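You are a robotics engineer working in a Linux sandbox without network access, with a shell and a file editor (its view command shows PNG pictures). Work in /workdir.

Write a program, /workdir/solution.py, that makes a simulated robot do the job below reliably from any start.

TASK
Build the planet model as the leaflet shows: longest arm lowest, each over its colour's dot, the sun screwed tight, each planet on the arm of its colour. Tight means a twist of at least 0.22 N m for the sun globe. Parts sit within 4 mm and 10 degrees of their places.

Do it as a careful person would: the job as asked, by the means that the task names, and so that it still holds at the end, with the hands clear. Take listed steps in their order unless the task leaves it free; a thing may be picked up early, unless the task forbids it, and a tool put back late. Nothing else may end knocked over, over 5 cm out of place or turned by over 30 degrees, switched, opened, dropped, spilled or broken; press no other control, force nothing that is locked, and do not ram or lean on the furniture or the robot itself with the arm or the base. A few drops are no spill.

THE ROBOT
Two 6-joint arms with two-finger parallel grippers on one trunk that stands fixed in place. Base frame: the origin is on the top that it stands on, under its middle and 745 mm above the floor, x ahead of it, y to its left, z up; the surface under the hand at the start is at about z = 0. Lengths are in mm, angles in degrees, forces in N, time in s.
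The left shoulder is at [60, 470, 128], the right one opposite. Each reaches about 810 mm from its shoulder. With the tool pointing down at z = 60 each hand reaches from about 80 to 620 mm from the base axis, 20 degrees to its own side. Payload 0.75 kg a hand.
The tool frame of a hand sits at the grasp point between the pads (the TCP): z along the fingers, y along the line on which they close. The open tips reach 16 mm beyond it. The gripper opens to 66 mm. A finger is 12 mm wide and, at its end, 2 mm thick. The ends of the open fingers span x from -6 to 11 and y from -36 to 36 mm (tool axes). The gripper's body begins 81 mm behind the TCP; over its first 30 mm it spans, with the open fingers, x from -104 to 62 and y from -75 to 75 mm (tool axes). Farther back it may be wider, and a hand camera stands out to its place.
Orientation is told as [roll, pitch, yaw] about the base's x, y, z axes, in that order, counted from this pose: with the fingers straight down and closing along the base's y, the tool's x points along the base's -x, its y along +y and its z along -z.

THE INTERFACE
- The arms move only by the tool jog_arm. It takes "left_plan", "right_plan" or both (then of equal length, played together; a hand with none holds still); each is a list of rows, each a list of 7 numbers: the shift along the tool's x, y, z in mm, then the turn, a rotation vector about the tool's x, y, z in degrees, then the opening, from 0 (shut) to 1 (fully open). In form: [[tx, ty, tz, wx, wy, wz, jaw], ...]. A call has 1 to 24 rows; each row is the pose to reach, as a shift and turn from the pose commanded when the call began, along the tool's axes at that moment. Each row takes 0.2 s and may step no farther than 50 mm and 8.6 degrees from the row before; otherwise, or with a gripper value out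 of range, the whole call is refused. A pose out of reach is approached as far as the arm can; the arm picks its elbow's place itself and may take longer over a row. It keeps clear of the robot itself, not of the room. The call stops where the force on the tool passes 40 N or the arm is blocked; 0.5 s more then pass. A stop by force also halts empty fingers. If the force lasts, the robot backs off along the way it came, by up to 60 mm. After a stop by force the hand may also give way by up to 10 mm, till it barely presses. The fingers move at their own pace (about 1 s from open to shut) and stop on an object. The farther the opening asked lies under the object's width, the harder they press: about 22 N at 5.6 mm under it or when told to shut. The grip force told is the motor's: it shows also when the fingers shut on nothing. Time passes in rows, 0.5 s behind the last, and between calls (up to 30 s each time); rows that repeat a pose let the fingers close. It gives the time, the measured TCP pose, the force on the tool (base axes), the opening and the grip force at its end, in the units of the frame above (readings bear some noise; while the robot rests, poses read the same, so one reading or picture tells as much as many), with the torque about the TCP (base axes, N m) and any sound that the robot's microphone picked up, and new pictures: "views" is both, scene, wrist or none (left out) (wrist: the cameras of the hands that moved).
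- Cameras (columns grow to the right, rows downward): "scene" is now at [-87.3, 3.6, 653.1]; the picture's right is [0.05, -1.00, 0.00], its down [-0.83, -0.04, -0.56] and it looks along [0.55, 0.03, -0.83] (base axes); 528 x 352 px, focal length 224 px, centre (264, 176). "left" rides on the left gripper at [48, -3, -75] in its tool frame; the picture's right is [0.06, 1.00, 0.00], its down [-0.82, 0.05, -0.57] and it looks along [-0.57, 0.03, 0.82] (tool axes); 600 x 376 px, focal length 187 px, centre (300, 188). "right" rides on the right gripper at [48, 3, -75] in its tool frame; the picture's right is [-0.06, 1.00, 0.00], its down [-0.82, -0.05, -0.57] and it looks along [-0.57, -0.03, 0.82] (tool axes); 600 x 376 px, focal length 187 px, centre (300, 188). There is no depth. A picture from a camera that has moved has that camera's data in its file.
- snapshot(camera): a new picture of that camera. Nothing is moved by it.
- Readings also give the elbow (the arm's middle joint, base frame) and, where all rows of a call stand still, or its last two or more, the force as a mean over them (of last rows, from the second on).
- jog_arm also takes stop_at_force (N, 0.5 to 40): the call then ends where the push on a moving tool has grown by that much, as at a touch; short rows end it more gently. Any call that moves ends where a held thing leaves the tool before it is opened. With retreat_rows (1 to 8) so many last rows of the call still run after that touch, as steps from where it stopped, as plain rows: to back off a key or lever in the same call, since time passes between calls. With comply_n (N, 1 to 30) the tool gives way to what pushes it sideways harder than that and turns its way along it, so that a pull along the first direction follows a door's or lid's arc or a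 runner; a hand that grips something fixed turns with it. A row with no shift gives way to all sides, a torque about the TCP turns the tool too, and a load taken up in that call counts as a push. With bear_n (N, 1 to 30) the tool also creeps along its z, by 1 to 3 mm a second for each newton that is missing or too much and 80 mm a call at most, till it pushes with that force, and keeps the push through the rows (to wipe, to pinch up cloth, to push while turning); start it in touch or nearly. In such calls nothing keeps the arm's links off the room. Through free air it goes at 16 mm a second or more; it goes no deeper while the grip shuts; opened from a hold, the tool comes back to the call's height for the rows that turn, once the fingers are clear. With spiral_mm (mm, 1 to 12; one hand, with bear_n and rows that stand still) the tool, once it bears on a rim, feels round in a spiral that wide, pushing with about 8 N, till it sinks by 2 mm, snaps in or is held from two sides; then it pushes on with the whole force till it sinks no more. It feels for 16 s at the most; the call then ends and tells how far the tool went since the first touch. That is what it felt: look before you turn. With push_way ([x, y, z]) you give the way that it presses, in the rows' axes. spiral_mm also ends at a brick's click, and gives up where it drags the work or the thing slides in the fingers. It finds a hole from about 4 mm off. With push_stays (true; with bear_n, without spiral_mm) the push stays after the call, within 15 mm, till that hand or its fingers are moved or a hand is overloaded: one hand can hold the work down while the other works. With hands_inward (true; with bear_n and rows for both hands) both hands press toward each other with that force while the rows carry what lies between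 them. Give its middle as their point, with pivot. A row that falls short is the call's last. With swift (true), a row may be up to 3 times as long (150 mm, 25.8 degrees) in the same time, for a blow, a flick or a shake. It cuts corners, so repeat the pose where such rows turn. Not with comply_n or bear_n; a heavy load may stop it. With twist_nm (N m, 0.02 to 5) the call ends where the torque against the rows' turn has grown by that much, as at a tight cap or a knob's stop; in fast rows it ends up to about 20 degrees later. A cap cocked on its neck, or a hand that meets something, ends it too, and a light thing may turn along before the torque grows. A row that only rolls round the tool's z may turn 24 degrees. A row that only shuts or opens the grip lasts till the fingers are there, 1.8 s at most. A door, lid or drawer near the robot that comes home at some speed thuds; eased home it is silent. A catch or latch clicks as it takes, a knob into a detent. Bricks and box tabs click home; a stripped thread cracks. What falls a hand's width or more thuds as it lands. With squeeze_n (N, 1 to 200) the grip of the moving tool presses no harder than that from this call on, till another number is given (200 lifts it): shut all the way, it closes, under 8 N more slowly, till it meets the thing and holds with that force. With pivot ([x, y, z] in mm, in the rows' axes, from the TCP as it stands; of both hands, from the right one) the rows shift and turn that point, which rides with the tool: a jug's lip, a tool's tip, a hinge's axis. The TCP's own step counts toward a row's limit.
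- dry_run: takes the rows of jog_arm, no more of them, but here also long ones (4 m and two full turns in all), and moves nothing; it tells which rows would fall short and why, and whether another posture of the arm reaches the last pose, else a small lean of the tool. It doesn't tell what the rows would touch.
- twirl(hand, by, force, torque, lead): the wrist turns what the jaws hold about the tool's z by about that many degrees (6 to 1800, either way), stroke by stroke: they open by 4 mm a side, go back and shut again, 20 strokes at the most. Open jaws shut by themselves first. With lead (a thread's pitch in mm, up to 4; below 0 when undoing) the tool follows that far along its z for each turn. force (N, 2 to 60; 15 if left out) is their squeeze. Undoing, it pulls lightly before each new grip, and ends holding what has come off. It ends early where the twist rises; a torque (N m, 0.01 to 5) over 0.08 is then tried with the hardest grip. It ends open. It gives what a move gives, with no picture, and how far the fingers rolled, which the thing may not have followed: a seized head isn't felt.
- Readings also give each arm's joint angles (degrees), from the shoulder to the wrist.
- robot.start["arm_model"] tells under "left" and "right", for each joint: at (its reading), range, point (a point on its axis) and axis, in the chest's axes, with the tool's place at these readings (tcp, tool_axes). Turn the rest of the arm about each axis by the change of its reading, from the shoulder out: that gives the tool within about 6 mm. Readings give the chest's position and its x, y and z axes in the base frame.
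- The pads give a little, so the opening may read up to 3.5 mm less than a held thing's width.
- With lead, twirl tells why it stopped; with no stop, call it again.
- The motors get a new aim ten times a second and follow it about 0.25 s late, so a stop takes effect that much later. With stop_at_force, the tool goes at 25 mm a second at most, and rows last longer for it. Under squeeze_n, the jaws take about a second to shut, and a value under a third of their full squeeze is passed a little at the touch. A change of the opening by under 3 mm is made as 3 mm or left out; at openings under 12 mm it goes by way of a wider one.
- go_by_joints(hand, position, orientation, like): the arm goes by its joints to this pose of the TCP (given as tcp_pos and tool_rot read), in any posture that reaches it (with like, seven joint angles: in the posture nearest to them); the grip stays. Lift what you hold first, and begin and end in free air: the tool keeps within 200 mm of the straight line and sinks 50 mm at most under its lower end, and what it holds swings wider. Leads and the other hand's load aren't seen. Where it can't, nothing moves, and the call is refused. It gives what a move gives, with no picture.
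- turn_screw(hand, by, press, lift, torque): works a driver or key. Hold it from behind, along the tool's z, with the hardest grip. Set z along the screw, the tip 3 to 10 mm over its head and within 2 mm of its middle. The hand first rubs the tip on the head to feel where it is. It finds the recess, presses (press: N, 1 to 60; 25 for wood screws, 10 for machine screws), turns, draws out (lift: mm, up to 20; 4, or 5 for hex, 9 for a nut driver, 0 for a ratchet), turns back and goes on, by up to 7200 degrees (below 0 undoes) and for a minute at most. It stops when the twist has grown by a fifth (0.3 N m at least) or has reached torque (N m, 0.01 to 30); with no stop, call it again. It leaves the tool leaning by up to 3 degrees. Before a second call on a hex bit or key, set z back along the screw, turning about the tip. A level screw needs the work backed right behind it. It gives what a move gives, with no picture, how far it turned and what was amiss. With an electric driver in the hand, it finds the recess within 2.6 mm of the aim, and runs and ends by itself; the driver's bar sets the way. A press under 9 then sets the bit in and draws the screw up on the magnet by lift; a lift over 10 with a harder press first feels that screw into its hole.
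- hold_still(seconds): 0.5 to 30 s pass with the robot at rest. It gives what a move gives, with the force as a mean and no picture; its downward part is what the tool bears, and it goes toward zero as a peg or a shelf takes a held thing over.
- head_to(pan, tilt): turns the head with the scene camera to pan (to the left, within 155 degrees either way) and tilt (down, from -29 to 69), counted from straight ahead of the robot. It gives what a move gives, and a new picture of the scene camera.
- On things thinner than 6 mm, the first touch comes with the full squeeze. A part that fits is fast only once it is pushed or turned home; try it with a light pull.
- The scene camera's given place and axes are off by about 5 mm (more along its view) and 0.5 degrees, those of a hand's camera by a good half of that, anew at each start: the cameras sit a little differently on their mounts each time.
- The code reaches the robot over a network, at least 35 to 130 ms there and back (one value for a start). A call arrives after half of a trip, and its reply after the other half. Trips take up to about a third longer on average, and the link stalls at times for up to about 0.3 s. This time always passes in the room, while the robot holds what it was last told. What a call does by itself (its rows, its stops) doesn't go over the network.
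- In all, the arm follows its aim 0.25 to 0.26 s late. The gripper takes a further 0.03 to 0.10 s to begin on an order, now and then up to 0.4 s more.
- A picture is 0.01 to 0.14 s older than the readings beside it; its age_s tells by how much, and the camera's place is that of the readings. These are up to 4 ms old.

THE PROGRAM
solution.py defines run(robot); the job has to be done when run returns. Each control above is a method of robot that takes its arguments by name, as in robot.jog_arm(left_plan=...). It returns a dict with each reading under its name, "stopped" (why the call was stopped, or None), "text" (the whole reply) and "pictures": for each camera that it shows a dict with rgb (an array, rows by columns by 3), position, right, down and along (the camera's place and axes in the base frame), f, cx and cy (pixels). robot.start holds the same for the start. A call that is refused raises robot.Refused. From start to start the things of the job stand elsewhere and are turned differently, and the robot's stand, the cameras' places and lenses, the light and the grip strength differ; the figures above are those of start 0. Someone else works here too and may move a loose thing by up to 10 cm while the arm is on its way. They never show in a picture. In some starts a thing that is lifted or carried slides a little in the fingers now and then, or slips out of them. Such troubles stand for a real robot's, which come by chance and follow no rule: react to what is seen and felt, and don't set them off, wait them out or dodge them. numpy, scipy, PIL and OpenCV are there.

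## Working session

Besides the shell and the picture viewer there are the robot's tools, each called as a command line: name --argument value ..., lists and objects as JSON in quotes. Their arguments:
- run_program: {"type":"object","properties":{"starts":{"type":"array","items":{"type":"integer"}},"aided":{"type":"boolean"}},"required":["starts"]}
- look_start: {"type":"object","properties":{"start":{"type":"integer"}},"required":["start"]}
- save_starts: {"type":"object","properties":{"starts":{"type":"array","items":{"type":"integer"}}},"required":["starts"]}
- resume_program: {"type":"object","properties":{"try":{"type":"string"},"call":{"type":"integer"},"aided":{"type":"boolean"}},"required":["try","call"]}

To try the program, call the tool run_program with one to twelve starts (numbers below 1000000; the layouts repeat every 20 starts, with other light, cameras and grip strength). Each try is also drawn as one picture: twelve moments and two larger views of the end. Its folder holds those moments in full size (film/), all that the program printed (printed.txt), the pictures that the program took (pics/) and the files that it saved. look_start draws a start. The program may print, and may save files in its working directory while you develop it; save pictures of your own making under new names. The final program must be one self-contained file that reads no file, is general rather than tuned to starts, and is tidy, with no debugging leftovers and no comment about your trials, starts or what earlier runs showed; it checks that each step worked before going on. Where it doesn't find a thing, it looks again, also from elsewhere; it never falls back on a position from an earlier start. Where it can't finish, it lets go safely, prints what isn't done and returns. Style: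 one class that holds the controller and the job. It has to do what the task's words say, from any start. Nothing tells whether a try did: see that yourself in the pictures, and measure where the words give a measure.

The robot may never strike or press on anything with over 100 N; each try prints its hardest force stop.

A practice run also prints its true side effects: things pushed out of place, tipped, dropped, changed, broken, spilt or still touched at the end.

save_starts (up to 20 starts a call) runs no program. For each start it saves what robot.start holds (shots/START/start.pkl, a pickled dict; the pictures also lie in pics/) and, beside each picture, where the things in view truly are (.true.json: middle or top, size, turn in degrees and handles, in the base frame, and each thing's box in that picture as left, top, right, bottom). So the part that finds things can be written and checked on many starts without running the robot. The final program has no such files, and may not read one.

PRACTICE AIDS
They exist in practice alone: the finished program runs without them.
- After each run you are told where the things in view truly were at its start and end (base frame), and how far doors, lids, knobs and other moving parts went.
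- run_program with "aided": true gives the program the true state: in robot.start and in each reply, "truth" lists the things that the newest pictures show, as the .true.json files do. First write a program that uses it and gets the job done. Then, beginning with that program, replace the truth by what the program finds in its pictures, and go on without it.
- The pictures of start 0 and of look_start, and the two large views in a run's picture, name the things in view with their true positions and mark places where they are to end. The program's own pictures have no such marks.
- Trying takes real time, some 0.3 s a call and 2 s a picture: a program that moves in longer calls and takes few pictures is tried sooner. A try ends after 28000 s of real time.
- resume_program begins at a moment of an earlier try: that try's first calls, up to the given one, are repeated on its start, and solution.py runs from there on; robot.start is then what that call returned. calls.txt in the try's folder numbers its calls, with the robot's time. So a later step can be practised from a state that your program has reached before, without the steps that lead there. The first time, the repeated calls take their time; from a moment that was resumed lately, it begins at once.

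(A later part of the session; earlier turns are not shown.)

```bash
cd /workdir && cat src/30_parts.py
```

```text
    # ------------------------------------------------------------------ finding the parts

    def prepare(self, view):
        """Adds to a hand's picture its colour measures and the mask of what the fingers leave free."""
        if "free" in view:
            return
        light = (cv2.GaussianBlur(view["image"], (0, 0), 0.5) + 6) / np.float32(self.white[view["camera"]] + 6)
        logs = np.log(light)
        view["measures"] = logs.mean(2), logs[..., 0] - logs[..., 1], logs[..., 2] - logs[..., 1]
        # contrasts as the eye sees them, to choose an edge, and in linear light, to place it
        opponents = np.float32([[1, 0.5, 0.2], [-1, 0.5, 0.2], [0, -1, 0.2]])
        linear = cv2.GaussianBlur((view["image"] / np.float32(self.white[view["camera"]])) ** 2, (0, 0), 0.5)
        view["contrasts"] = np.dstack([light @ opponents, linear @ opponents])
        view["tones"], (view["free"], view["plain"]) = {}, np.ones((2, *light.shape[:2]), np.float32)
        for side in (-1, 1):
            for piece in (FINGER[:2], FINGER[1:]):
                corners = [[x, side * (view["width"] / 2 + y), z] for z, *spans in piece for x in spans[:2] for y in spans[2:]]
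                hull = cv2.convexHull(np.float32(self.project(view, apply(view["tool"], corners))))
                cv2.fillConvexPoly(view["free"], np.int32(hull), 0.0)
        for dot in self.dot_places():
            corners = apply(self.base, dot + circle(DOT_RADIUS + 3))
            if apply(inv(view["pose"]), corners)[:, 2].min() > 20:
                cv2.fillConvexPoly(view["plain"], np.int32(self.project(view, corners)), 0.0)
        view["free"] = cv2.erode(view["free"], np.ones((5, 5)), borderValue=0)

    def tone(self, view, material):
        """For each pixel, how well its colour suits a material, from 0 to 1."""
        self.prepare(view)
        if material not in view["tones"]:
            bright, red, blue = view["measures"]
            strength = np.hypot(red, blue)
            if material in HUES:
                hue, spread, least = HUES[material]
                off = wrap(np.degrees(np.arctan2(blue, red)) - hue) / spread
                tone = np.exp(-0.25 * off ** 4 / (1 + 0.25 * off ** 2)) * soft(strength - least, 0.12) * soft(bright + (2.5 if material == "brass" else 2.1), 0.2)
                tone = cv2.morphologyEx(np.float32(tone), cv2.MORPH_CLOSE, np.ones((5, 5)))
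            elif material in MARKINGS:
                tone, *markings = (self.tone(view, colour) for colour in MARKINGS[material])
                for marking in markings:
                    tone = np.maximum(tone, cv2.dilate(tone, np.ones((9, 9))) * marking)
                tone = cv2.morphologyEx(tone, cv2.MORPH_CLOSE, np.ones((5, 5)))
            elif material == "shaded grey":
                tone = np.maximum(self.tone(view, "grey"), soft(-1.3 - bright, 0.2) * soft(0.3 - strength, 0.05))
            elif material.startswith("dot "):
                tone = soft(bright + 1.3, 0.2) * (self.tone(view, material[4:]) if material[4:] in HUES else soft(0.3 - strength, 0.1))
            elif material.startswith("hole in "):
                tone = soft(cv2.dilate(bright, np.ones((7, 7))) - bright - 0.5, 0.2)
            elif material == "hole":
                around = cv2.morphologyEx(bright, cv2.MORPH_CLOSE, cv2.getStructuringElement(cv2.MORPH_ELLIPSE, (9, 9)))
                tone = soft(around - bright - 0.55, 0.15) * soft(around + 1.0, 0.15) * soft(cv2.blur(red - blue, (11, 11)) - 0.2, 0.08)
            else:
                paler = blue - 0.35 * bright
                wood = np.float32((abs(paler + 0.16) < 0.13) & (bright > -0.9) & (red > 0.03) & (red < 0.25))
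                paler -= (cv2.blur(paler * wood, (41, 41)) - 0.16 * 0.05) / (cv2.blur(wood, (41, 41)) + 0.05)
                tone = soft(0.19 - strength, 0.04) * (soft(bright + 0.5, 0.12) * soft(paler - 0.07, 0.03) if material == "white"
                                                      else soft(-0.3 - bright, 0.1) * soft(bright + 1.6, 0.2) * soft(paler - 0.2, 0.06))
            view["tones"][material] = np.float32(tone)
        return view["tones"][material]

    def probe(self, view, material, points):
        """How well the picture suits a material at these points of the room, and whether it shows them."""
        tone = self.tone(view, material)
        pixels = np.nan_to_num(self.project(view, points))
        column, row = (np.clip(pixels[..., i] + 0.5, 0, tone.shape[1 - i] - 1).astype(int) for i in (0, 1))
        return tone[row, column], view["free"][row, column] * view["plain"][row, column]

    def evidence(self, views, groups):
        """Mean support for each of many guesses; a group is (material, points by guess, weight)."""
        score = 0.0
        for material, points, weight in groups:
            total = count = 0.0
            for view in views:
                places = points(view) if callable(points) else points
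                tone, shown = self.probe(view, material, places)
                shown = shown * np.minimum(260 / norm(places[:, :1] - view["pose"][:3, 3], axis=2), 1.3) ** 3
                total, count = total + (tone * shown).mean(1), count + shown.mean(1)
            score = score + weight * total / (count + 0.12)
        return score

    def ball_evidence(self, views, material, radius, centres, inner=(0.45, 0.78)):
        def rings(shares):
            flat = np.vstack([circle(share * radius, 0, 8) for share in shares])[:, :2]
            return lambda view: centres[:, None] + flat @ across(centres - view["pose"][:3, 3])

        return self.evidence(views, [(material, rings(inner), 1.0), (material, rings([1.15 + 2 / radius]), -1.0)])

    def arm_evidence(self, views, colour, turns, middles):
        """Support for an arm with these turns and these middles of its hub."""
        reach, height = ARMS[colour]
        line = np.linspace([19, 0, 2], [reach - 4, 0, 2], 9)
        cup = [[reach, 0, height - 3], [reach, 0, height - 10]]
        hub = np.vstack([circle(10.5, HUB_HEIGHT - 1, 7), circle(10.5, 4, 3)])
        beside = np.vstack([line[1::2] + [0, 9, 5], line[1::2] - [0, 9, -5], [[reach + 13, 0, 2]]])
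        groups = [(colour, line, 0.45), (colour, cup, 0.2), ("brass", hub, 0.35), (colour, beside, -0.3),
                  ("brass", circle(22, 5, 8)[1:], -0.2)]
        return self.evidence(views, [(material, middles[:, None] + (np.array(points) - UP * HUB_HEIGHT / 2) @ turns.transpose(0, 2, 1), weight)
                                     for material, points, weight in groups])

    def peaks(self, views, material, radius, heights, near, count):
        """The likeliest centres of round things of a material, near a place or on the whole table."""
        (x0, y0), (x1, y1) = ((50, -640), (570, 640)) if near is None else (near[:2] - 25, near[:2] + 25)
        grid = np.stack(np.meshgrid(np.arange(x0, x1, 4.0), np.arange(y0, y1, 4.0), heights), -1).reshape(-1, 3)
        grid[:, 2] += DISC_TOP * self.on_disc(grid)
        grid = np.vstack([piece[self.evidence(views, [(material, piece[:, None] + circle(0.7 * radius, 0, 2), 1.0)]) > 0.2]
                          for piece in np.array_split(grid, len(grid) // 20000 + 1)])
        scores, found = self.ball_evidence(views, material, radius, grid), []
        while len(found) < count and len(grid) and scores.max() > 0.1:
            found.append(grid[scores.argmax()])
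            far = norm(grid[:, :2] - found[-1][:2], axis=1) > 1.5 * radius
            grid, scores = grid[far], scores[far]
        return found

    @staticmethod
    def climb(score, start, spread, rounds=5):
        """Improves a guess by random trials that close in on it; returns it with its score."""
        random, best = np.random.default_rng(0), np.array(start, float)
        for index in range(rounds):
            trials = best + random.normal(size=(160, len(best))) * spread * 0.65 ** index
            trials[0] = best
            best = trials[np.argsort(-score(trials))[:6]].mean(0)
        return best, float(score(best[None])[0])

    def search_arm(self, views, colour, near):
        """Rough pose and score of an arm that lies flat, aslant or on its side, or hangs on the post."""
        def score(guesses):
            turns = Rotation.from_euler("ZYX", guesses[:, 3:], degrees=True).as_matrix()
            aslant = np.minimum(abs(guesses[:, 4]) + abs(guesses[:, 5]), 20)
            return self.arm_evidence(views, colour, turns, guesses[:, :3]) - 0.002 * aslant

        peaks = self.peaks(views, "brass", HUB_RADIUS, [8, 16], near, 14 if near is None else 2)
        lies = [(z, pitch, 0) for z in (6, 13.5) for pitch in (-20, -10, 0, 10, 20)] + [(z, 0, roll) for z in (14, 22) for roll in (-90, 90)]
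        hubs = [(*hub[:2], z + DISC_TOP * self.on_disc(hub), pitch, roll) for z, pitch, roll in lies for hub in peaks]
        if near is None or norm(near[:2] - self.base[:2, 3]) < 25:
            hubs += [(*self.base[:2, 3], z, 0, 0) for z in np.arange(DISC_TOP, POST_TOP, HUB_HEIGHT / 2)[1:]]
        guesses = np.array([[x, y, z, yaw, pitch, roll] for x, y, z, pitch, roll in hubs for yaw in range(0, 360, 3)])
        if not len(guesses):
            return None, 0.0
        scores, results = score(guesses), []
        for _ in range(4):
            guess = guesses[scores.argmax()]
            results.append(self.climb(score, guess, [2, 2, 2.5, 1.5, 3, 4]))
            scores[(norm(guesses[:, :2] - guess[:2], axis=1) < 10) & (abs(wrap(guesses[:, 3] - guess[3])) < 10)
                   & (guesses[:, 5] == guess[5])] = -1
        best, value = max(results, key=lambda result: result[1])
        return frame(best[:3], Rotation.from_euler("ZYX", best[3:], degrees=True).as_matrix()) @ frame(-UP * HUB_HEIGHT / 2), value

    def search_ball(self, views, colour, near):
        """Rough centre and score of a globe that lies about, or sits in a holder or in its seat."""
        radius, skin = GLOBES[colour], SKINS.get(colour, colour)
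        seat = apply(self.base, self.seat_of(("globe", colour))[:3, 3])
        centres = self.peaks(views, skin, radius, radius + np.array([0, 4, 8, 12, 17, 22]), near, 4)
        if near is None or norm(near[:2] - seat[:2]) < 25:
            centres.append(seat + UP * 2)
        results = [self.climb(lambda trials: self.ball_evidence(views, skin, radius, trials), centre, [2, 2, 2.5]) for centre in centres]
        return max(results, key=lambda result: result[1], default=(None, 0.0))

    def search_peg(self, views, colour, centre, expected=UP, floor=-2.0):
        """The axis of a globe, from its peg to its top, and how clearly the peg shows."""
        radius = GLOBES[colour]
        material, length = ("sun", NECK_LENGTH) if colour == "sun" else ("brass", PEG_LENGTH)
        index = np.arange(3000)
        rise = 1 - (2 * index + 1) / len(index)
        axes = np.vstack([expected, heading(index * 137.508) * np.sqrt(1 - rise ** 2)[:, None] + UP * rise[:, None]])
        axes = axes[centre[2] - axes[:, 2] * (radius + length) > floor]
        points = centre - axes[:, None] * (radius + np.array([2.5, 5, 7.5, length - 2, length + 4]))[:, None]
        score = np.zeros(len(axes))
        for view in views:
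            sight = centre - view["pose"][:3, 3]
            depth = (points - centre) @ unit(sight)
            aside = norm(points - centre - depth[..., None] * unit(sight), axis=2) * norm(sight) / (norm(sight) + depth)
            open_view = (aside > radius + 1) | ((depth < 0) & (colour not in ("sun", "yellow", "orange")))
            tone, shown = self.probe(view, material, points)
            score += (open_view * shown * (tone - [0.3, 0.3, 0.3, 0.3, 0])) @ [1, 1, 1, 1, -1] * min(200 / norm(sight), 1.3) ** 2
        best = np.argmax(score + 0.6 * axes @ expected)
        return axes[best], score[best]

    def outline(self, view, solids, pose):
        """Points on the visible outline of each solid, with the outward directions in the picture."""
        eye, hulls, last = apply(inv(pose), view["pose"][:3, 3]), [], None
        for material, corners, radius in solids:
            inner = material in ("rim", "far rim") or str(material).startswith("hole in")
            if inner and (norm(eye - corners[0]) > 230 or (eye - corners[0])[2] < 0.5 * norm(eye - corners[0])):
                continue
            if material == "far rim" and last != "rim":
                continue
            if radius:
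                share = (radius / norm(corners[0] - eye)) ** 2
                corners = corners[0] + (eye - corners[0]) * share + circle(radius * np.sqrt(abs(1 - share)), 0, 48)[:, :2] @ across(corners[0] - eye)
            if apply(inv(view["pose"]) @ pose, corners)[:, 2].min() < 25:
                continue
            pixels = self.project(view, apply(pose, corners))
            order = cv2.convexHull(np.float32(pixels), returnPoints=False).ravel()
            corners, pixels = corners[np.r_[order, order[0]]], pixels[np.r_[order, order[0]]]
            normals = unit(np.diff(pixels, axis=0))[:, ::-1] * [1, -1]
            run = np.r_[0, np.cumsum(norm(np.diff(pixels, axis=0), axis=1))]
            at = np.interp(np.arange(0.7, run[-1], 1.5), run, np.arange(len(run)))
            side = at.astype(int)
            points = corners[side] + (corners[side + 1] - corners[side]) * (at - side)[:, None]
            seen, shown = self.project(view, apply(pose, points)), np.ones(len(points), bool)
            outside = [(seen @ outward.T - (places * outward).sum(1)).max(1) for places, outward in hulls]
            if material == "far rim":
                shown = outside[-1] < -2.5
            else:
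                shown = np.all([shown] + [distance > 1.2 for distance in outside], 0)
                hulls.append((pixels[:-1], normals))
            last = material
            if material and shown.any():
                yield material, points[shown], normals[side][shown]

    def find_edges(self, view, material, pixels, normals, reach):
        """How far outward from each pixel the material's edge lies, how sure that is, and whether it is in view."""
        steps = np.arange(-reach - 1.5, reach + 1.6, 0.5)
        lines = pixels[:, None] + steps[:, None] * normals[:, None]
        rim = material in ("rim", "far rim")
        tone, colour = self.sample(self.tone(view, "brass" if rim else material), lines), self.sample(view["contrasts"], lines)
        change = np.nan_to_num(colour[:, 3:-1] - colour[:, 1:-3])
        slope, linear = norm(change[..., :3], axis=2), norm(change[..., 3:], axis=2)
        fall = np.nan_to_num(np.maximum(tone[:, :-6], tone[:, 6:]) if rim else tone[:, :-6] - tone[:, 6:])
        peak = (slope[:, 1:-1] >= slope[:, :-2]) & (slope[:, 1:-1] >= slope[:, 2:])
        faint = np.clip(np.nan_to_num(colour[..., 2]).mean(1, keepdims=True) / 3, 0.025, 0.06)
        sure = peak * np.minimum(slope[:, 1:-1] / faint, 1) * np.clip(fall / 0.35, 0, 1)
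        best, every = (sure * np.sqrt(slope[:, 1:-1]) * np.exp(-0.5 * (steps[3:-3] / reach) ** 2)).argmax(1), np.arange(len(pixels))
        top = np.clip(best + (linear[every, best + 2] > linear[every, best + 1]) - (linear[every, best] > linear[every, best + 1]), 0, len(steps) - 7)
        before, here, after = (linear[every, top + i] for i in range(3))
        offsets = steps[3:-3][top] + np.clip(0.25 * (before - after) / (before - 2 * here + after - 1e-9), -0.35, 0.35)
        shown = self.sample(view["free"], pixels) > 0.9
        return offsets, sure[every, best] * shown, shown

    def fit(self, views, solids, pose, spread, reaches=(3.0, 2.0, 1.5, 1.5), axes=None):
        """Fits a part's outline to the edges in the pictures; returns its pose and the share of the outline found.

        `spread` is how far it may shift along and turn about its own axes, or those of the pose `axes`.
        """
        turn = np.kron(np.eye(2), np.eye(3) if axes is None else pose[:3, :3].T @ axes[:3, :3])
        six, stiff, support = np.zeros(6), turn @ np.diag(1 / np.array(spread, float) ** 2) @ turn.T, 0.0
        for reach in reaches:
            rows = []
            for view in views:
                for material, points, normals in self.outline(view, solids, pose @ nudge(six)):
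                    pixels = self.project(view, apply(pose @ nudge(six), points))
                    slopes = [((self.project(view, apply(pose @ nudge(six + step), points)) - pixels) * normals).sum(1) / 0.05
                              for step in np.eye(6) * 0.05]
                    offsets, sure, shown = self.find_edges(view, material, pixels, normals, reach)
                    rows.append(np.c_[np.array(slopes).T, offsets, sure * min(1, 6 / np.sqrt(shown.sum() + 1)), sure, shown])
            if not rows:
                break
            rows, step = np.vstack(rows), np.zeros(6)
            slopes, offsets, weights, sure, shown = rows[:, :6], *rows[:, 6:].T
            for _ in range(6):
                trust = weights / (1 + ((offsets - slopes @ step) / (0.25 * reach)) ** 2) / 0.7 ** 2
                step = np.linalg.solve(slopes.T @ (slopes * trust[:, None]) + stiff, slopes.T @ (trust * offsets) - stiff @ six)
            six += step
            support = ((abs(offsets - slopes @ step) < 1) & (sure > 0.3)).sum() / (shown.sum() + 10)
        return pose @ nudge(six), support

    def fit_arm(self, views, part, guess):
        """Fits a loose arm; where the outline suits badly, also as it would lie tipped on an edge."""
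        middle, spread = frame(UP * HUB_HEIGHT / 2), [3, 3, 3, 5, 5, 3]
        best = self.fit(views, solids_of(part), guess, spread)
        for roll, pitch in ((0, 0), (15, 0), (-15, 0), (0, 8), (0, -8), (32, 0), (-32, 0), (0, 18), (0, -18)):
            if best[1] < 0.74:
                tipped = best[0] @ middle @ frame(turn=[roll, pitch, 0]) @ inv(middle)
                best = max(best, self.fit(views, solids_of(part), tipped, spread), key=lambda fit: fit[1])
        return best

    def locate(self, part, views, near=None):
        """Pose of a loose part in these pictures, near a place or anywhere on the table; None if it doesn't show."""
        kind, colour = part
        solids = solids_of(part)
        if kind == "arm":
            pose, score = self.search_arm(views, colour, near)
            if score < 0.45:
                return None
            pose, support = self.fit_arm(views, part, pose)
        else:
            centre, score = self.search_ball(views, colour, near)
            if score < 0.45:
                return None
            pose, support = self.fit(views, solids if colour == "yellow" else solids[:1], frame(centre), [3, 3, 3, 0.01, 0.01, 0.01])
            centre = pose[:3, 3]
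            ground = DISC_TOP if self.on_disc(centre) else BOARD_TOP * soft(-self.off_board(centre), 6)
            axis, clear = self.search_peg(views, colour, centre, UP, min(ground, centre[2] - GLOBES[colour]) - 4)
            self.note("peg", colour, axis, clear, centre[2] - GLOBES[colour], ground)
            # a ball that is clear of the ground stands on its peg, unless the peg shows plainly elsewhere
            if axis[2] < 0.87 and clear > np.interp(centre[2] - GLOBES[colour] - ground, [3, 11], [-1, 6]):
                pose, support = self.fit(views, solids, pointed(pose, axis), [2, 2, 2, 6, 6, 0.01])
        self.note("located", part, score, support, pose[:3, 3], tilt(pose))
        return pose if support > 0.3 else None

    def on_disc(self, points):
        return norm(points[..., :2] - self.base[:2, 3], axis=-1) < DISC_RADIUS

    def find_arm_board(self):
        """Pose of the arms' board, by the arms that still lie in their places on it; or None."""
        poses = [self.loose["arm", colour] @ inv(frame([x, y, BOARD_TOP], [0, 0, 180 * (x > 0)]))
                 for colour, (x, y) in SLOTS.items() if ("arm", colour) in self.loose]
        agreeing = max(([other for other in poses if norm(other[:2, 3] - pose[:2, 3]) < 10] for pose in poses), key=len, default=[])
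        if len(agreeing) < 3:
            return None
        mean = np.mean(agreeing, 0)
        return frame(mean[:3, 3] * [1, 1, 0], [0, 0, azimuth(mean[:3, 0])])

    def find_globe_board(self, views):
        """Pose of the globes' board, by the dark holes of its empty holders and the globes in the others; or None."""
        holes = self.peaks(views, "hole", 3.3, [HOLDER_TOP], None, 14)
        holes = [self.climb(lambda trials: self.ball_evidence(views, "hole", 3.3, trials, (0.1, 0.4)), place, [2, 2, 1.5]) for place in holes]
        places = np.array([place for place, score in holes if score > 0.4 and abs(place[2] - HOLDER_TOP) < 5]
                          + [pose[:3, 3] for part, pose in self.loose.items() if self.in_holder(part, pose)]).reshape(-1, 3) * [1, 1, 0]
        best = (2.5, None)
        for yaw in range(-90, 90):
            for middle in (places[:, None] - HOLDERS @ rot([0, 0, yaw]).T * [1, 1, 0]).reshape(-1, 3):
                pose = frame(middle, [0, 0, yaw])
                misses = norm(apply(pose, HOLDERS)[:, None, :2] - places[:, :2], axis=2).min(1)
                best = max(best, (np.exp(-(misses / 6) ** 2).sum() - 0.002 * abs(yaw), pose), key=lambda pair: pair[0])
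        return best[1]
```

```bash
cd /workdir && cat src/40_plan.py
```

```text
    # ------------------------------------------------------------------ room to move

    def obstacles(self, *skipped):
        """All that stands in the room as spheres (x, y, z, radius)."""
        poses = {**self.loose, **{part: self.base @ pose for part, pose in self.mounted.items()}, BASE: self.base}
        carried = [part for part, _ in self.held.values()]
        spheres = [placed(part, pose) for part, pose in poses.items() if part not in carried and part not in skipped]
        holders = apply(self.boards["globe"], HOLDERS) if "globe" in self.boards else []
        spheres.append([[x, y, z, 7.5] for x, y, _ in holders for z in (11, 16)] + [[0, 0, z, 55] for z in range(0, 600, 40)]
                       + [[x, y, z, 40] for x, y, _ in SHOULDER.values() for z in (40, 90)])
        return np.vstack(spheres)

    def off_board(self, points):
        """How far points lie beside the nearest board; below 0 over it."""
        distance = np.full(points.shape[:-1], np.inf)
        for board in self.boards.values():
            beyond = abs(apply(inv(board), points)[..., :2]) - BOARD
            distance = np.minimum(distance, norm(np.maximum(beyond, 0), axis=-1) + np.minimum(beyond.max(-1), 0))
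        return distance

    def floor(self, points, level):
        """Height of the ground: a given level, a board, the base's disc, the arms' foot plates, or the slope of the leaflet."""
        plates = np.hypot(points[:, 0] - SHOULDER["left"][0], abs(points[:, 1]) - SHOULDER["left"][1]) < 98
        disc = self.on_disc(points) & all(part != BASE for part, _ in self.held.values())
        steps = np.select([disc, plates, self.off_board(points) < 2.5], [DISC_TOP, 12.0, BOARD_TOP - 2], level)
        return np.maximum.reduce([np.full(len(points), level), steps, np.minimum(1.5 * (points[:, 0] - 526), 270)])

    @staticmethod
    def gripper_boxes(opening):
        boxes = GRIPPER.copy()
        boxes[:5, :, 1] += opening / 2
        return boxes

    def gripper_corners(self, tool, opening):
        """Corners of the fingers and of the gripper's body."""
        corners = apply(tool, self.gripper_boxes(opening)[:, list(np.ndindex(2, 2, 2)), [0, 1, 2]][:, None] * [[[1, 1, 1]], [[1, -1, 1]]])
        return corners[:5].reshape(-1, 3), corners[5:].reshape(-1, 3)

    def gripper_room(self, tool, opening, obstacles, ground=BOARD_TOP):
        """Smallest gap between the gripper and the room; the gripper's body is counted 5 mm larger than it is."""
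        boxes, (fingers, body) = self.gripper_boxes(opening), self.gripper_corners(tool, opening)
        local = (obstacles[:, None, :3] - tool[:3, 3]) @ tool[:3, :3]
        local[..., 1] = abs(local[..., 1])
        gaps = norm(np.maximum(np.maximum(boxes[:, 0] - local, local - boxes[:, 1]), 0), axis=2) - obstacles[:, 3:]
        return min(gaps[:, :5].min(), gaps[:, 5:].min() - 5, (body[:, 2] - self.floor(body, BOARD_TOP + 5)).min() - 5,
                   (fingers[:, 2] - self.floor(fingers, ground)).min())

    @staticmethod
    def gap(spheres, obstacles):
        return (norm(spheres[:, None, :3] - obstacles[:, :3], axis=2) - spheres[:, 3:] - obstacles[:, 3]).min()

    def room(self, hand, tool, obstacles):
        """Smallest gap between a hand, with what it carries, and the room."""
        room = self.gripper_room(tool, self.reading[hand + "_gripper_width"], obstacles, HOLDER_TOP)
        if hand not in self.held:
            return room
        spheres = placed(self.held[hand][0], tool @ self.held[hand][1])
        body = np.array([[*SHOULDER[hand][:2], z, 75] for z in range(40, 400, 50)])
        return min(room, self.gap(spheres, np.vstack([obstacles, body])), (spheres[:, 2] - spheres[:, 3] - self.floor(spheres[:, :3], HOLDER_TOP)).min())

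    def permitted(self, hand, tool, opening):
        """Whether a pose is in reach and, close to the robot's own body, whether the robot would go there."""
        angles = self.posture(hand, tool)
        if angles is None or min(norm(tool[:2, 3] - SHOULDER[hand][:2]), norm(tool[:2, 3])) > NEAR_BODY:
            return angles is not None
        start, end = self.exit_from(hand, self.command[hand], 250), self.exit_from(hand, angles, 190)
        low, high = self.dead_band(hand, angles) + [[-0.3], [0.3]]
        leads = [low, high, np.where(np.arange(6) == 1, low, high), np.where(np.arange(6) == 2, high, low)]
        way = start[1:] + list(np.linspace(start[-1], end[-1], 6)[1:]) + [end[1]] + [angles + lead for lead in leads]
        origin = inv(self.forward(hand, self.command[hand]))
        plan, turn = [], np.zeros(3)
        for step in (origin @ self.forward(hand, each) for each in way):
            ways_round = np.array([rotvec(step), rotvec(step) - 360 * unit(rotvec(step))])
            turn = ways_round[norm(ways_round - turn, axis=1).argmin()]
            plan.append([*map(float, step[:3, 3]), *map(float, turn), opening / 66])
        short = re.search(r"fall short: row ([^(]*)", self.robot.dry_run(**{hand + "_plan": plan})["text"])
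        return short is None or max(map(int, re.findall(r"\d+", short[1]))) < len(plan) - len(leads)

    @staticmethod
    def strain(hand, tool):
        """A cost for poses at which the arm is nearly straight, where it is least exact."""
        return 0.2 * max(0.0, norm(tool[:3, 3] - 200 * tool[:3, 2] - SHOULDER[hand]) - 530)

    @staticmethod
    def roll_of(hand, tool):
        """Roughly how far the wrist is rolled from its middle."""
        return abs(wrap(azimuth(-tool[:3, 0] + tool[:3, 2] * tool[2, 0]) - azimuth(tool[:3, 3] - SHOULDER[hand])))

    # ------------------------------------------------------------------ planning grips

    def ground_under(self, part, pose):
        return DISC_TOP if part == BASE else float(np.clip(lowest(part, pose), -3, DISC_TOP))

    @staticmethod
    def in_holder(part, pose):
        return part[0] == "globe" and abs(pose[2, 3] - GLOBES[part[1]] - HOLDER_TOP) < 3.5 and tilt(pose) < 20

    def grips(self, part, pose):
        """Ways to take a part: (cost, tool pose, width of what is gripped, whether it could be mounted from that grip)."""
        kind, colour = part
        tip = frame([0, 0, -16])
        if kind == "base":
            top = DISC_TOP + HUB_HEIGHT * sum(other[0] == "arm" for other in self.mounted)
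            height, width = ((self.mounted[SUN][2, 3] - 9, 2 * GLOBES["sun"]) if SUN in self.mounted
                             else (max(top + 2.5, 70), 12 if top < 95 else 8))
            return [(0.1 * abs(lean), pose @ frame(UP * height, tool_turn(way, lean)) @ tip, width, True)
                    for way in range(30, 360, 60) for lean in (0, -15, 15, 30, 45)]
        if kind == "arm":
            reach, height = ARMS[colour]
            depth = 5.0 if colour == "purple" else 2.8
            hub = [(0.3 * abs(lean) + 0.04 * abs(way), pose @ frame(UP * (depth + abs(lean) / 12), tool_turn(way, lean)) @ tip, HUB_FLATS, True)
                   for way in (-30, 30, -150, 150) for lean in (0, -10, 10, -20, 20)]
            cup = [(0.05 * abs(lean) + 0.02 * abs(abs(way) - 90) + 3 * inset,
                    pose @ frame([reach, 0, height - 7], tool_turn(way, lean)) @ frame([-PAD_MIDDLE, 0, -inset]), 2 * CUP_RADIUS, False)
                   for way in range(-150, 181, 30) for lean in range(-90, 91, 15) for inset in (11.5, 14)]
            return hub + cup
        radius, start = GLOBES[colour], azimuth(pose[:3, 2]) if tilt(pose) > 1 else 0
        width, beyond = 2 * (RING_RADIUS if colour == "yellow" else radius), min(0.45 * radius + 1, 9)
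        tools = [frame(pose[:3, 3], tool_turn(start + way, lean)) @ frame([-PAD_MIDDLE, 0, beyond - 16])
                 for way in range(0, 360, 15) for lean in range(-36, 49, 6)]
        grips = []
        for tool in tools:
            axis = pose[:3, 2] @ tool[:3, :3]
            if abs(axis[1]) < (0.15 if colour == "yellow" else 0.75):
                direct = self.foot_shows(colour, axis, 2.0)
                cost = 0.25 * abs(slant_of(axis) - 0.55 * least_slant(colour) - 16) if direct else 10 * (1 + tool[2, 2])
                grips.append((cost + 20 * abs(axis[1]), tool, width, direct))
        return grips

    @staticmethod
    def foot_shows(colour, axis, margin=0.0):
        """Whether the hand's camera has a good view of a held globe's foot, for its axis in the tool's frame."""
        return abs(axis[1]) < 0.35 - 0.04 * margin and least_slant(colour) - 4 + 2 * margin < slant_of(axis) < 58 - 4 * margin

    def picks(self, hand, part, direct):
        """Grips that the hand can take now, the best first: (tool pose, width, opening); if direct, only those to mount from."""
        pose = self.base if part == BASE else self.loose[part]
        obstacles, ground, options = self.obstacles(part), self.ground_under(part, pose), []
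        own = placed(part, pose)
        for cost, tool, width, mountable in self.grips(part, pose):
            if direct and not mountable or tool[2, 2] > -0.6:
                continue
            cost += 0.02 * self.roll_of(hand, tool) + self.strain(hand, tool) + sum(
                12 for other, failed in self.failed_grips if other == part and norm(rotvec(inv(failed) @ tool)) < 25)
            openings = []
            for spare in (16, 10, 6):
                opening = min(width + spare, 66)
                if min(self.gripper_room(tool, opening, obstacles, ground - 1), self.gripper_room(tool, opening, own, -50) + 2) > 1.5:
                    room = min(self.gripper_room(backed(tool, back), opening, obstacles, -50) for back in (0, 22, 45))
                    openings += [(cost + 0.4 * (16 - spare) + max(0, 10 - room), opening)] * int(room > 1.5)
                    if room > 10:
                        break
            if openings:
                options.append((*min(openings), tool, width))
        for _, opening, tool, width in sorted(options, key=lambda option: option[0]):
            if self.posture(hand, backed(tool, 45)) is not None and self.permitted(hand, tool, opening):
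                yield tool, width, opening

    def seat_of(self, part):
        """Where a part belongs, in the base's frame."""
        kind, colour = part
        if kind == "arm":
            return frame(UP * (DISC_TOP + HUB_HEIGHT * list(ARMS).index(colour)), [0, 0, DOTS[colour][0]])
        if part == SUN:
            return frame(UP * (DISC_TOP + HUB_HEIGHT * len(ARMS) + NECK_LENGTH + GLOBES["sun"]))
        reach, height = ARMS[colour]
        return frame(apply(self.seat_of(("arm", colour)), [reach, 0, height]) + UP * GLOBES[colour])

    def in_seat(self, part, pose):
        """Whether a part at this pose is in its place; the sun may still stand high on its thread."""
        offset = inv(self.base @ self.seat_of(part)) @ pose
        turn = norm(rotvec(offset)) if part[0] == "arm" else tilt(offset)
        return norm(offset[:2, 3]) < 5 and -4 < offset[2, 3] < (12 if part == SUN else 4) and turn < 8

    def mounting(self, hand, part, grip, width):
        """The best pose of a part in its seat, for a part that is held like this; None if there is none."""
        seat, obstacles, options = self.base @ self.seat_of(part), self.obstacles(part), []
        rise = POST_TOP + 12 - seat[2, 3] if part[0] == "arm" else 32
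        for yaw in [0] if part[0] == "arm" else range(0, 360, 10):
            pose = seat @ frame(turn=[0, 0, yaw])
            tool = pose @ inv(grip)
            opening = min(width + 8, 66)
            room = min(self.gripper_room(way, opening, obstacles, DISC_TOP) for way in (tool, backed(tool, 25), raised(tool, rise)))
            if room > 3 or part[0] == "arm":
                options.append((0.04 * self.roll_of(hand, tool) + self.strain(hand, tool) + max(0, 15 - room), pose, tool))
        for _, pose, tool in sorted(options, key=lambda option: option[0]):
            if self.posture(hand, raised(tool, rise), 4.0) is not None and self.permitted(hand, tool, width):
                return pose
        return None

    def lays(self, part, grip, width, useful):
        """Ways to turn a held part for laying it down: (cost, its pose just above the origin).

        If the lay is to be useful, an arm must be upright enough to fall onto its underside.
        """
        options = []
        for lean in range(-55, 66, 5) if part[0] == "arm" else range(-35, 46, 5):
            pose = frame(turn=tool_turn(0, lean) @ grip[:3, :3])
            pose = raised(pose, 4 - lowest(part, pose))
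            fingers, body = self.gripper_corners(pose @ inv(grip), min(width + 12, 66))
            topples = part[0] == "arm" and tilt(pose) > 42 - 0.15 * ARMS[part[1]][1]
            if fingers[:, 2].min() > 2 and body[:, 2].min() > BOARD_TOP + 10 and not (useful and topples):
                cost = 0.5 * min(tilt(pose), 45) if part[0] == "arm" else 0.1 * abs(tilt(pose) - 65)
                options.append((cost + 0.03 * abs(lean), pose))
        return [(cost, frame(turn=[0, 0, way]) @ pose)
                for cost, pose in sorted(options, key=lambda option: option[0])[:14:2] for way in range(0, 360, 20)]

    def free_map(self, obstacles):
        """A function that tells how far points on the table are from other things and from where the table may end."""
        cells = np.moveaxis(np.mgrid[0:600:3, -660:660:3, 0:1], 0, -1)[:, :, 0].astype(float)
        table = (abs(cells[..., 0] - 290) < 230) & ((abs(cells[..., 1]) < 485) | (self.off_board(cells) < 0))
        free = np.uint8(table & ~self.on_disc(cells))
        for x, y, _, radius in obstacles:
            cv2.circle(free, (round((y + 660) / 3), round(x / 3)), round(radius / 3), 0, -1)
        distances = 3 * cv2.distanceTransform(free, cv2.DIST_L2, 5)
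        return lambda points: ndimage.map_coordinates(distances, [points[..., 0] / 3, (points[..., 1] + 660) / 3], order=0)

    def resting(self, hand, part, grip, width, useful=True):
        """A free place where a part that is held like this can be put down, if useful so that it can be taken well; or None."""
        obstacles, options = self.obstacles(part), []
        free = self.free_map(obstacles)
        spots = np.mgrid[90:490:16, -560:561:16, 0:1].reshape(3, -1).T.astype(float)
        spots = spots[(abs(norm(spots[:, :2] - SHOULDER[hand][:2], axis=1) - 340) < 135) & (abs(self.off_board(spots)) > 30) & (free(spots) > 25)]
        outward, blocks = spots - SHOULDER[hand] * [1, 1, 0], spots[:, :2] // 90 @ [100, 1]
        for cost, pose in self.lays(part, grip, width, useful):
            spheres = placed(part, pose)
            points = spots[:, None] + spheres[:, :3]
            gaps, astride = (free(points) - spheres[:, 3]).min(1), np.ptp(np.sign(self.off_board(points)), axis=1) > 0
            way = azimuth(pose[:3, 0 if part[0] == "arm" else 2])
            costs = (cost + 0.3 * np.maximum(0, 50 - gaps) + 6 * astride + 0.05 * np.maximum(0, 270 - norm(outward, axis=1))
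                     + 0.05 * np.maximum(0, abs(wrap(way - azimuth(outward.T))) - 50))
            order = np.array([index for index in np.argsort(costs) if gaps[index] > 10], int)
            for index in order[np.unique(blocks[order], return_index=True)[1]]:
                turn = tool_turn(azimuth(outward[index]), 0) if part[0] == "arm" else tool_turn(way, -33)
                laid = frame(spots[index]) @ pose
                options.append((costs[index] + 0.03 * self.roll_of(hand, laid @ inv(grip)), laid, frame(spots[index] + UP * 20, turn)))
        for _, pose, retake in sorted(options, key=lambda option: option[0]):
            tool = pose @ inv(grip)
            if (all(self.posture(hand, each) is not None for each in [raised(tool, 45)] + [retake, backed(retake, 45)] * useful)
                    and self.gripper_room(tool, min(width + 12, 66), obstacles, 2) > 0
                    and (not useful or self.gripper_room(retake, 66, obstacles, -50) > 5) and self.permitted(hand, tool, width)):
                return pose
        return None

    def plan_pick(self, hand, part, direct):
        """A grip from which the part can be mounted (direct) or at least be put down in a better way; or None."""
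        tried = []
        for tool, width, opening in self.picks(hand, part, direct):
            grip = inv(tool) @ self.loose[part]
            likeness = grip[:3, :3] if part[0] == "arm" else grip[:3, 2]
            if any(abs(likeness - other).max() < 0.02 for other in tried):
                continue
            if (self.mounting if direct else self.resting)(hand, part, grip, width) is not None:
                return tool, width, opening
            tried.append(likeness)
            if len(tried) > 12:
                break
        return None

    def overreach(self, base):
        """By how much each job that is left would exceed the hands' easy reach, with the base at this pose."""
        left, right = (norm(base[:2, 3] - shoulder[:2]) for shoulder in SHOULDER.values())
        excess = [210 - base[0, 3], (left - 510) * (("arm", "grey") not in self.mounted), (right - 500) * (not self.tight)]
        for part in set(PLANETS) - set(self.mounted):
            angle, (reach, _) = azimuth(base[:3, 0]) + DOTS[part[1]][0], ARMS[part[1]]
            cup = base[:3, 3] + heading(angle) * reach
            wrists = cup + heading(angle + np.linspace(-1, 1, 11) * APPROACH.get(part[1], 150)) * 85 + UP * 335
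            far, near = norm(wrists - SHOULDER["right"], axis=1) - 555, 170 - norm(wrists[:, :2], axis=1)
            excess.append(max(np.maximum(far, near).min(), 145 - norm(cup[:2])))
        return np.maximum(excess, 0)

    def good_stands(self):
        """Poses for the base at which the hands can work on it, the best first."""
        lying = {part: pose for part, pose in self.loose.items() if all(part != held for held, _ in self.held.values())}
        loose = np.vstack([placed(part, pose) for part, pose in lying.items()] + [[[0, 0, 0, 45]]])
        globes = np.vstack([placed(part, pose) for part, pose in lying.items() if part[0] == "globe"] + [[[0, 0, 0, 55]]])
        arms = np.array([heading(DOTS[colour][0]) * reach * share for colour, (reach, _) in ARMS.items() for share in (0.7, 1)])
        options = []
        for x, y, turn in np.mgrid[200:301:10, -40:41:8, -170:181:10].reshape(3, -1).T:
            pose = frame([x, y, 0], [0, 0, azimuth(self.base[:3, 0]) + turn])
            rim = min((norm(loose[:, :2] - [x, y], axis=1) - loose[:, 3]).min(), self.off_board(pose[:3, 3]) + 4) - DISC_RADIUS
            beside = (norm(apply(pose, arms)[:, None, :2] - globes[:, :2], axis=2) - globes[:, 3]).min()
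            cost = (1.5 * self.overreach(pose).sum() + 0.5 * max(0, 30 - rim) + 20 * max(0, 10 - rim) + 0.4 * max(0, 70 - beside)
                    + max(0, 25 - beside) + 0.01 * abs(turn) * (1 + 3 * len(self.mounted)))
            options.append((cost, pose))
        return [pose for _, pose in sorted(options, key=lambda option: option[0])[:80]]
```

```bash
cd /workdir && cat src/50_job.py
```

```text
    # ------------------------------------------------------------------ looking around

    def survey(self, hand):
        """Pictures of the hand's side of the table."""
        self.grip(hand, 66)
        side, views = np.sign(SHOULDER[hand][1]), []
        for x, y in ((400, 400), (400, 190), (270, 190), (140, 190), (170, 360), (270, 400)):
            for lean in (0, 15, 30):
                pose = frame([x, side * y, 220], tool_turn(0, lean))
                if self.posture(hand, pose) is not None:
                    views.append(self.travel(hand, pose, look=True))
                    break
        return views

    def take_stock(self, views, parts):
        """Notes where these parts lie, as far as the pictures show them."""
        for view in views:
            self.place_view(view)
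        for part in parts:
            pose = self.locate(part, views)
            if pose is not None:
                self.loose[part] = pose
            for view in views:
                view["tones"] = {material: tone for material, tone in view["tones"].items() if material == "brass"}

    def aimed_at(self, hand, place, direction, slant, distance):
        """A reachable pose from which the hand's camera sees a place between the fingers, or None."""
        for tip in (0, 10, -10, 20, 30):
            for farther in (0, 30, 60):
                turn = tool_turn(direction, slant + tip - 24)
                sight = UP * np.cos(np.radians(slant + tip)) - heading(direction) * np.sin(np.radians(slant + tip))
                pose = frame(place + sight * (distance + farther) - turn @ self.mount[hand][:3, 3], turn)
                if self.room(hand, pose, self.obstacles()) > 20 and self.permitted(hand, pose, 66):
                    return pose
        return None

    def look_at(self, hand, place, turns=(45, -45), slant=28, distance=175):
        """Pictures of a place from several sides; after each failure, from other ones."""
        outward, views = azimuth(place - SHOULDER[hand]) + (0, 15, -15, 30, -30)[self.failures % 5], []
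        for turn in turns:
            for share in (1, 0.6, 0.2, 1.6, 2.4, 3.2):
                pose = self.aimed_at(hand, place, outward + turn * share, slant, distance + 4 * self.failures)
                if pose is not None and all(norm((pose @ self.mount[hand] - view["pose"])[:3, 3]) > 50 for view in views):
                    views.append(self.travel(hand, pose, look=True))
                    break
        return views

    def hand_for(self, place):
        return min(SHOULDER, key=lambda hand: norm(place[:2] - SHOULDER[hand][:2]))

    def use(self, hand):
        """Clears the way for a hand by parking the other one."""
        other = next(name for name in SHOULDER if name != hand)
        if abs(self.tool(other)[1, 3]) < 400 or self.tool(other)[2, 3] < 250:
            self.park(other)
        return hand

    def search_for(self, part):
        """Looks for a part that isn't where it was, on its own side of the table and then on the other."""
        for hand in sorted(SHOULDER, key=lambda hand: hand != HANDS[part[0]]):
            others = [other for other in PARTS if other not in self.mounted and (other == part or HANDS[other[0]] == hand)]
            self.take_stock(self.survey(self.use(hand)), others)
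            if part in self.loose:
                return
        raise Trouble(f"{name_of(part)} is nowhere to be seen")

    def find_base(self):
        """Rough pose of the base, from the head's camera."""
        for pan, pitch in ((0, 56), (20, 62), (-20, 62), (0, 69), (0, 45)):
            self.reading = {**self.reading, **self.robot.head_to(pan=pan, tilt=pitch)}
            base = self.search_base(self.view("scene"), [310, 20], 230)
            if base is not None:
                self.base = base
                return
        raise Trouble("the base is nowhere to be seen")

    def fit_base(self, view, guess):
        """The base's pose near a guess, by what shows of its dots, and the share of their outlines that was found."""
        hand, parts = view["camera"], dict(self.mounted)
        if hand in self.held:
            parts[self.held[hand][0]] = inv(guess) @ view["tool"] @ self.held[hand][1]
        screens = [solid for part, pose in parts.items() for solid in screens_of(part, pose)]
        level = frame(guess[:3, 3] * [1, 1, 0], [0, 0, azimuth(guess[:3, 0])])
        return self.fit([view], screens + solids_of(BASE), level, [4, 4, 1.5, 0.3, 0.3, 3], (6, 4, 2.5, 1.5, 1.5))

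    def update_base(self, view, needed=True):
        """Measures the base in a hand's picture; returns how far it was from where it was thought to be."""
        pose, support = self.fit_base(view, self.base)
        if support < 0.45:
            rough = self.search_base(view, self.base[:3, 3], 140)
            if rough is not None:
                pose, support = max((pose, support + 0.1), self.fit_base(view, rough), key=lambda fit: fit[1])
        self.note("base", support, pose[:3, 3], azimuth(pose[:3, 0]), tilt(pose))
        if support < 0.45 and not needed:
            return 0.0
        if support < 0.4:
            self.lost_base = True
            raise Trouble("the base's dots don't show")
        moved, self.base, self.lost_base = norm(pose[:2, 3] - self.base[:2, 3]), pose, False
        return moved

    def look_at_base(self, hand):
        for turn in (0, 50, -50):
            try:
                for view in self.look_at(hand, self.base[:3, 3] + UP * DISC_TOP, [turn], 20, 250):
                    self.update_base(view)
                    return view
            except Trouble:
                self.park(hand)
                self.find_base()
        raise Trouble("the base can't be measured")

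    # ------------------------------------------------------------------ taking and putting down

    def close_on(self, hand, part, pose, tool, width):
        """Moves in from just before a grip, closes the fingers and checks that they hold the part."""
        self.glide(hand, backed(tool, 22), 12)
        self.settle(hand, backed(tool, 22), (0, 0, 12), 0.7, 3.0, 2.0, 3)
        self.glide(hand, tool, 6, rest=1)
        short = (inv(self.tool(hand)) @ tool)[2, 3]
        if short < 4:
            self.settle(hand, tool, (0, 0, 12), 0.5, 0.8, 1.5, 3)
            short = (inv(self.tool(hand)) @ tool)[2, 3]
        self.note("at grip", (inv(self.tool(hand)) @ tool)[:3, 3])
        self.failed_grips.append((part, tool))
        if short > 2.5:
            raise Trouble(f"the fingers can't get down to {name_of(part)}")
        grip = inv(self.tool(hand)) @ pose
        reached = self.grip(hand, 0)
        self.note("gripped", part, reached, width, self.reading[hand + "_grasp_force"])
        if not -4.0 < reached - width < 4.5:
            raise Trouble(f"the fingers missed {name_of(part)}")
        self.failed_grips.pop()
        self.held[hand], self.unseen = (part, frame([0, -grip[1, 3], 0]) @ grip if part[0] == "globe" else grip), 0

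    def pick(self, hand, part, views, tool, width, opening):
        """Takes a loose part and lifts it."""
        before = self.loose[part]
        self.travel(hand, backed(tool, 45))
        views = views + [self.look(hand)]
        near, support = self.fit(views[-1:], solids_of(part), before, [3, 3, 1, 2, 2, 2], (5, 3, 2))
        if support < 0.25 or norm(near[:3, 3] - before[:3, 3]) > 6:
            raise Trouble(f"{name_of(part)} is no longer where it was")
        turning = [1.5, 1.5, 1.5] if part[0] == "arm" else [0.01] * 3
        pose = self.fit(views + views[-1:], solids_of(part)[:1 if part[0] == "globe" and part[1] != "yellow" else None],
                        before, [2, 2, 2, *turning], (2, 1.5))[0]
        self.note("pick", part, before[:3, 3], near[:3, 3], pose[:3, 3], support, tilt(pose))
        self.loose[part] = pose
        self.grip(hand, opening)
        self.close_on(hand, part, pose, pose @ inv(before) @ tool, width)
        on_post = norm(pose[:2, 3] - self.base[:2, 3]) < 8
        self.glide(hand, raised(self.tool(hand), max(16, (POST_TOP + 10 - pose[2, 3]) * on_post)), 4)
        self.follow(hand, self.swing(hand, self.joints(hand), self.above(hand, self.joints(hand), 40)), rest=1)
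        self.see_held(hand, self.look(hand))

    def see_arm(self, view, part, pose):
        """A held arm's pose near a guess, or as it may have slid from there, and the share of its outline found."""
        solids, spread, reaches = solids_of(part), [2, 1, 2, 0.7, 4, 1.5], (3, 2, 1.5, 1.2)
        fits = [self.fit([view], solids, pose, spread, reaches, view["tool"])]
        if fits[0][1] < 0.53:
            pivot = view["tool"] @ frame([0, 0, 13])
            fits += [self.fit([view], solids, pivot @ frame([x, 0, z], [0, slip, 0]) @ inv(pivot) @ pose, spread, (4, *reaches), view["tool"])
                     for x, z in ((0, 0), (-3.5, 0), (3.5, 0), (0, 3.5)) for slip in (0, -9, 9, -20, 20, -33, 33)]
        return max(fits, key=lambda fit: max(fit[1] + 0.22, 0.55) if fit is fits[0] else fit[1])

    def see_ball(self, view, part, pose):
        """A held globe's place near a guess and the share of its outline found; its distance stays unless it has slid."""
        sight = pointed(pose, unit(pose[:3, 3] - view["pose"][:3, 3]))
        body = [("shaded grey" if material == "grey" else material, *shape) for material, *shape in solids_of(part)[:-1]]
        turning = [4 if part[1] == "yellow" else 0.01] * 3
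        found, support = self.fit([view], body, pose, [2, 2, 0.03, *turning], (3, 2, 1.5), sight)
        if support < 0.45 or norm(found[:3, 3] - pose[:3, 3]) > 0.7:
            slid = self.fit([view], body, pose, [4, 4, 2, *turning], (12, 8, 5, 3, 1.5, 1.5), sight)
            return slid if slid[1] > support - 0.02 else (found, support)
        return found, support

    def see_foot(self, view, part, pose):
        """A held globe's pose, turned to suit its peg or neck in the picture; None if that doesn't show."""
        solids, best = screens_of(part, np.eye(4))[:-1] + solids_of(part)[-1:], (None, 0.3)
        for searched in (False, True):
            if searched:
                axis, clear = self.search_peg([view], part[1], pose[:3, 3], pose[:3, 2], -np.inf)
                pose = pointed(pose, axis) if clear > 1 else pose
            best = max(best, self.fit([view], solids, pose, [0.01] * 3 + [6] * 3, (4, 2, 1.5, 1.2)), key=lambda fit: fit[1])
            if best[1] > 0.42:
                break
        self.note("foot", searched, best[1])
        return best[0]

    def see_held(self, hand, view):
        """Measures how the hand holds its part; returns how far the part has turned in the fingers."""
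        part, before = self.held[hand]
        if self.reading[hand + "_gripper_width"] < 4:
            raise Trouble(f"{name_of(part)} has slipped out of the fingers")
        pose, support = (self.see_arm if part[0] == "arm" else self.see_ball)(view, part, view["tool"] @ before)
        if support < 0.25:
            pose = None
        elif part[0] == "globe":
            pose = self.see_foot(view, part, pose)
        self.unseen = self.unseen + 1 if pose is None else 0
        grip = before if pose is None else inv(view["tool"]) @ pose
        self.note("held", part, grip[:3, 3], grip[:3, 2], azimuth(grip[:3, 0]), support, self.reading[hand + "_gripper_width"], self.unseen)
        self.held[hand] = (part, grip)
        return norm(rotvec(inv(before) @ grip))

    def check_held(self, hand, view, allowed):
        """Measures the held part and objects if it doesn't show or has turned by more than is allowed."""
        if self.see_held(hand, view) > allowed or self.unseen > 1:
            raise Trouble(f"{name_of(self.held[hand][0])} has moved in the fingers")

    def unhold(self, hand):
        """Notes that the hand's part, if it has one, stays where it is now."""
        if hand in self.held:
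            part, grip = self.held.pop(hand)
            if part == BASE:
                self.base, self.lost_base = self.tool(hand) @ grip, True
            else:
                self.loose[part] = self.tool(hand) @ grip

    def let_go(self, hand, spare=10):
        """Opens the fingers a little and draws the hand back along them."""
        self.unhold(hand)
        self.grip(hand, self.reading[hand + "_gripper_width"] + spare)
        for distance in (40, 25, 12):
            if self.posture(hand, backed(self.tool(hand), distance), 1.0) is not None:
                self.glide(hand, backed(self.tool(hand), distance), 7)
                break

    def put_down(self, hand):
        """Lays the held part on a free place of the table."""
        part, grip = self.held[hand]
        if part[0] == "globe" and self.unseen > 1 and self.foot_shows(part[1], grip[:3, 2]):
            # a foot that ought to show, and doesn't, is behind its ball
            grip = pointed(grip, unit(self.mount[hand][:3, 3] - grip[:3, 3]))
            self.held[hand] = (part, grip)
        poses = (self.resting(hand, part, grip, self.reading[hand + "_gripper_width"], useful) for useful in (True, False))
        pose = next((pose for pose in poses if pose is not None), None)
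        if pose is None:
            raise Trouble(f"there is no place to put {name_of(part)} down")
        tool = pose @ inv(grip)
        self.see_held(hand, self.travel(hand, raised(tool, 45), look=True))
        grip = self.held[hand][1]
        tool = raised(tool, lowest(part, pose) - lowest(part, tool @ grip))
        self.glide(hand, raised(tool, 9), 8, rest=1)
        for level in (1.5, -7):
            self.glide(hand, raised(tool, level), 2, rest=1)
            if self.tool(hand)[2, 3] - tool[2, 3] > level + 1.8:
                break
        self.note("put down", part, (self.tool(hand) @ grip)[:3, 3], tilt(self.tool(hand) @ grip))
        self.glide(hand, raised(self.tool(hand), 0.3), 2)
        self.let_go(hand, 12)

    def move_base(self):
        """Carries the base to a place where both hands can work on it."""
        for hand in sorted(set(SHOULDER) - set(self.held), key=lambda hand: norm(self.base[:2, 3] - SHOULDER[hand][:2])):
            self.grip(self.use(hand), 66)
            self.look_at_base(hand)
            options = list(self.picks(hand, BASE, True))
            for stand in self.good_stands():
                for tool, width, opening in options:
                    goal = stand @ inv(self.base) @ tool
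                    turn = wrap(azimuth(stand[:3, 0]) - azimuth(self.base[:3, 0]))
                    way = [frame(self.base[:3, 3] * (1 - share) + stand[:3, 3] * share + UP * 30, rot([0, 0, turn * share]) @ self.base[:3, :3])
                           @ inv(self.base) @ tool for share in np.linspace(0, 1, 7)]
                    angles = [self.posture(hand, pose, 4.0) for pose in way + [backed(goal, 40)]]
                    if all(each is not None for each in angles) and abs(np.diff(angles, axis=0)).max() < 60:
                        return self.carry_base(hand, tool, width, opening, way)
        raise Trouble("the base is out of reach")

    def carry_base(self, hand, tool, width, opening, way):
        before = self.base
        self.travel(hand, backed(tool, 45))
        if self.update_base(self.look(hand)) > 8:
            raise Trouble("the base has been moved")
        self.grip(hand, opening)
        self.close_on(hand, BASE, self.base, self.base @ inv(before) @ tool, width)
        grip = self.held[hand][1]
        self.follow(hand, list(np.linspace(self.joints(hand), self.posture(hand, way[0], 1.0), 6)[1:]), rest=2)
        more = np.clip(16 - (self.tool(hand) @ grip)[2, 3], 0, 20)
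        path = [self.above(hand, self.posture(hand, pose, 1.0), more) for pose in way]
        self.follow(hand, list(np.linspace(self.joints(hand), path[0], 4)[1:]))
        self.note("base lifted", more, (self.tool(hand) @ grip)[:3, 3])
        self.follow(hand, [angles for start, end in zip(path, path[1:]) for angles in np.linspace(start, end, 5)[1:]], rest=2)
        self.note("base carried", (self.tool(hand) @ grip)[:3, 3])
        self.follow(hand, list(np.linspace(path[-1], self.posture(hand, raised(way[-1], -30), 0.0), 8)[1:]), rest=2)
        self.tight = False
        self.let_go(hand, 16)
        self.grip(hand, 66)
        self.look_at_base(hand)
        self.leeway = np.clip(self.overreach(self.base).max() + 5, 24, self.leeway + 10)
```

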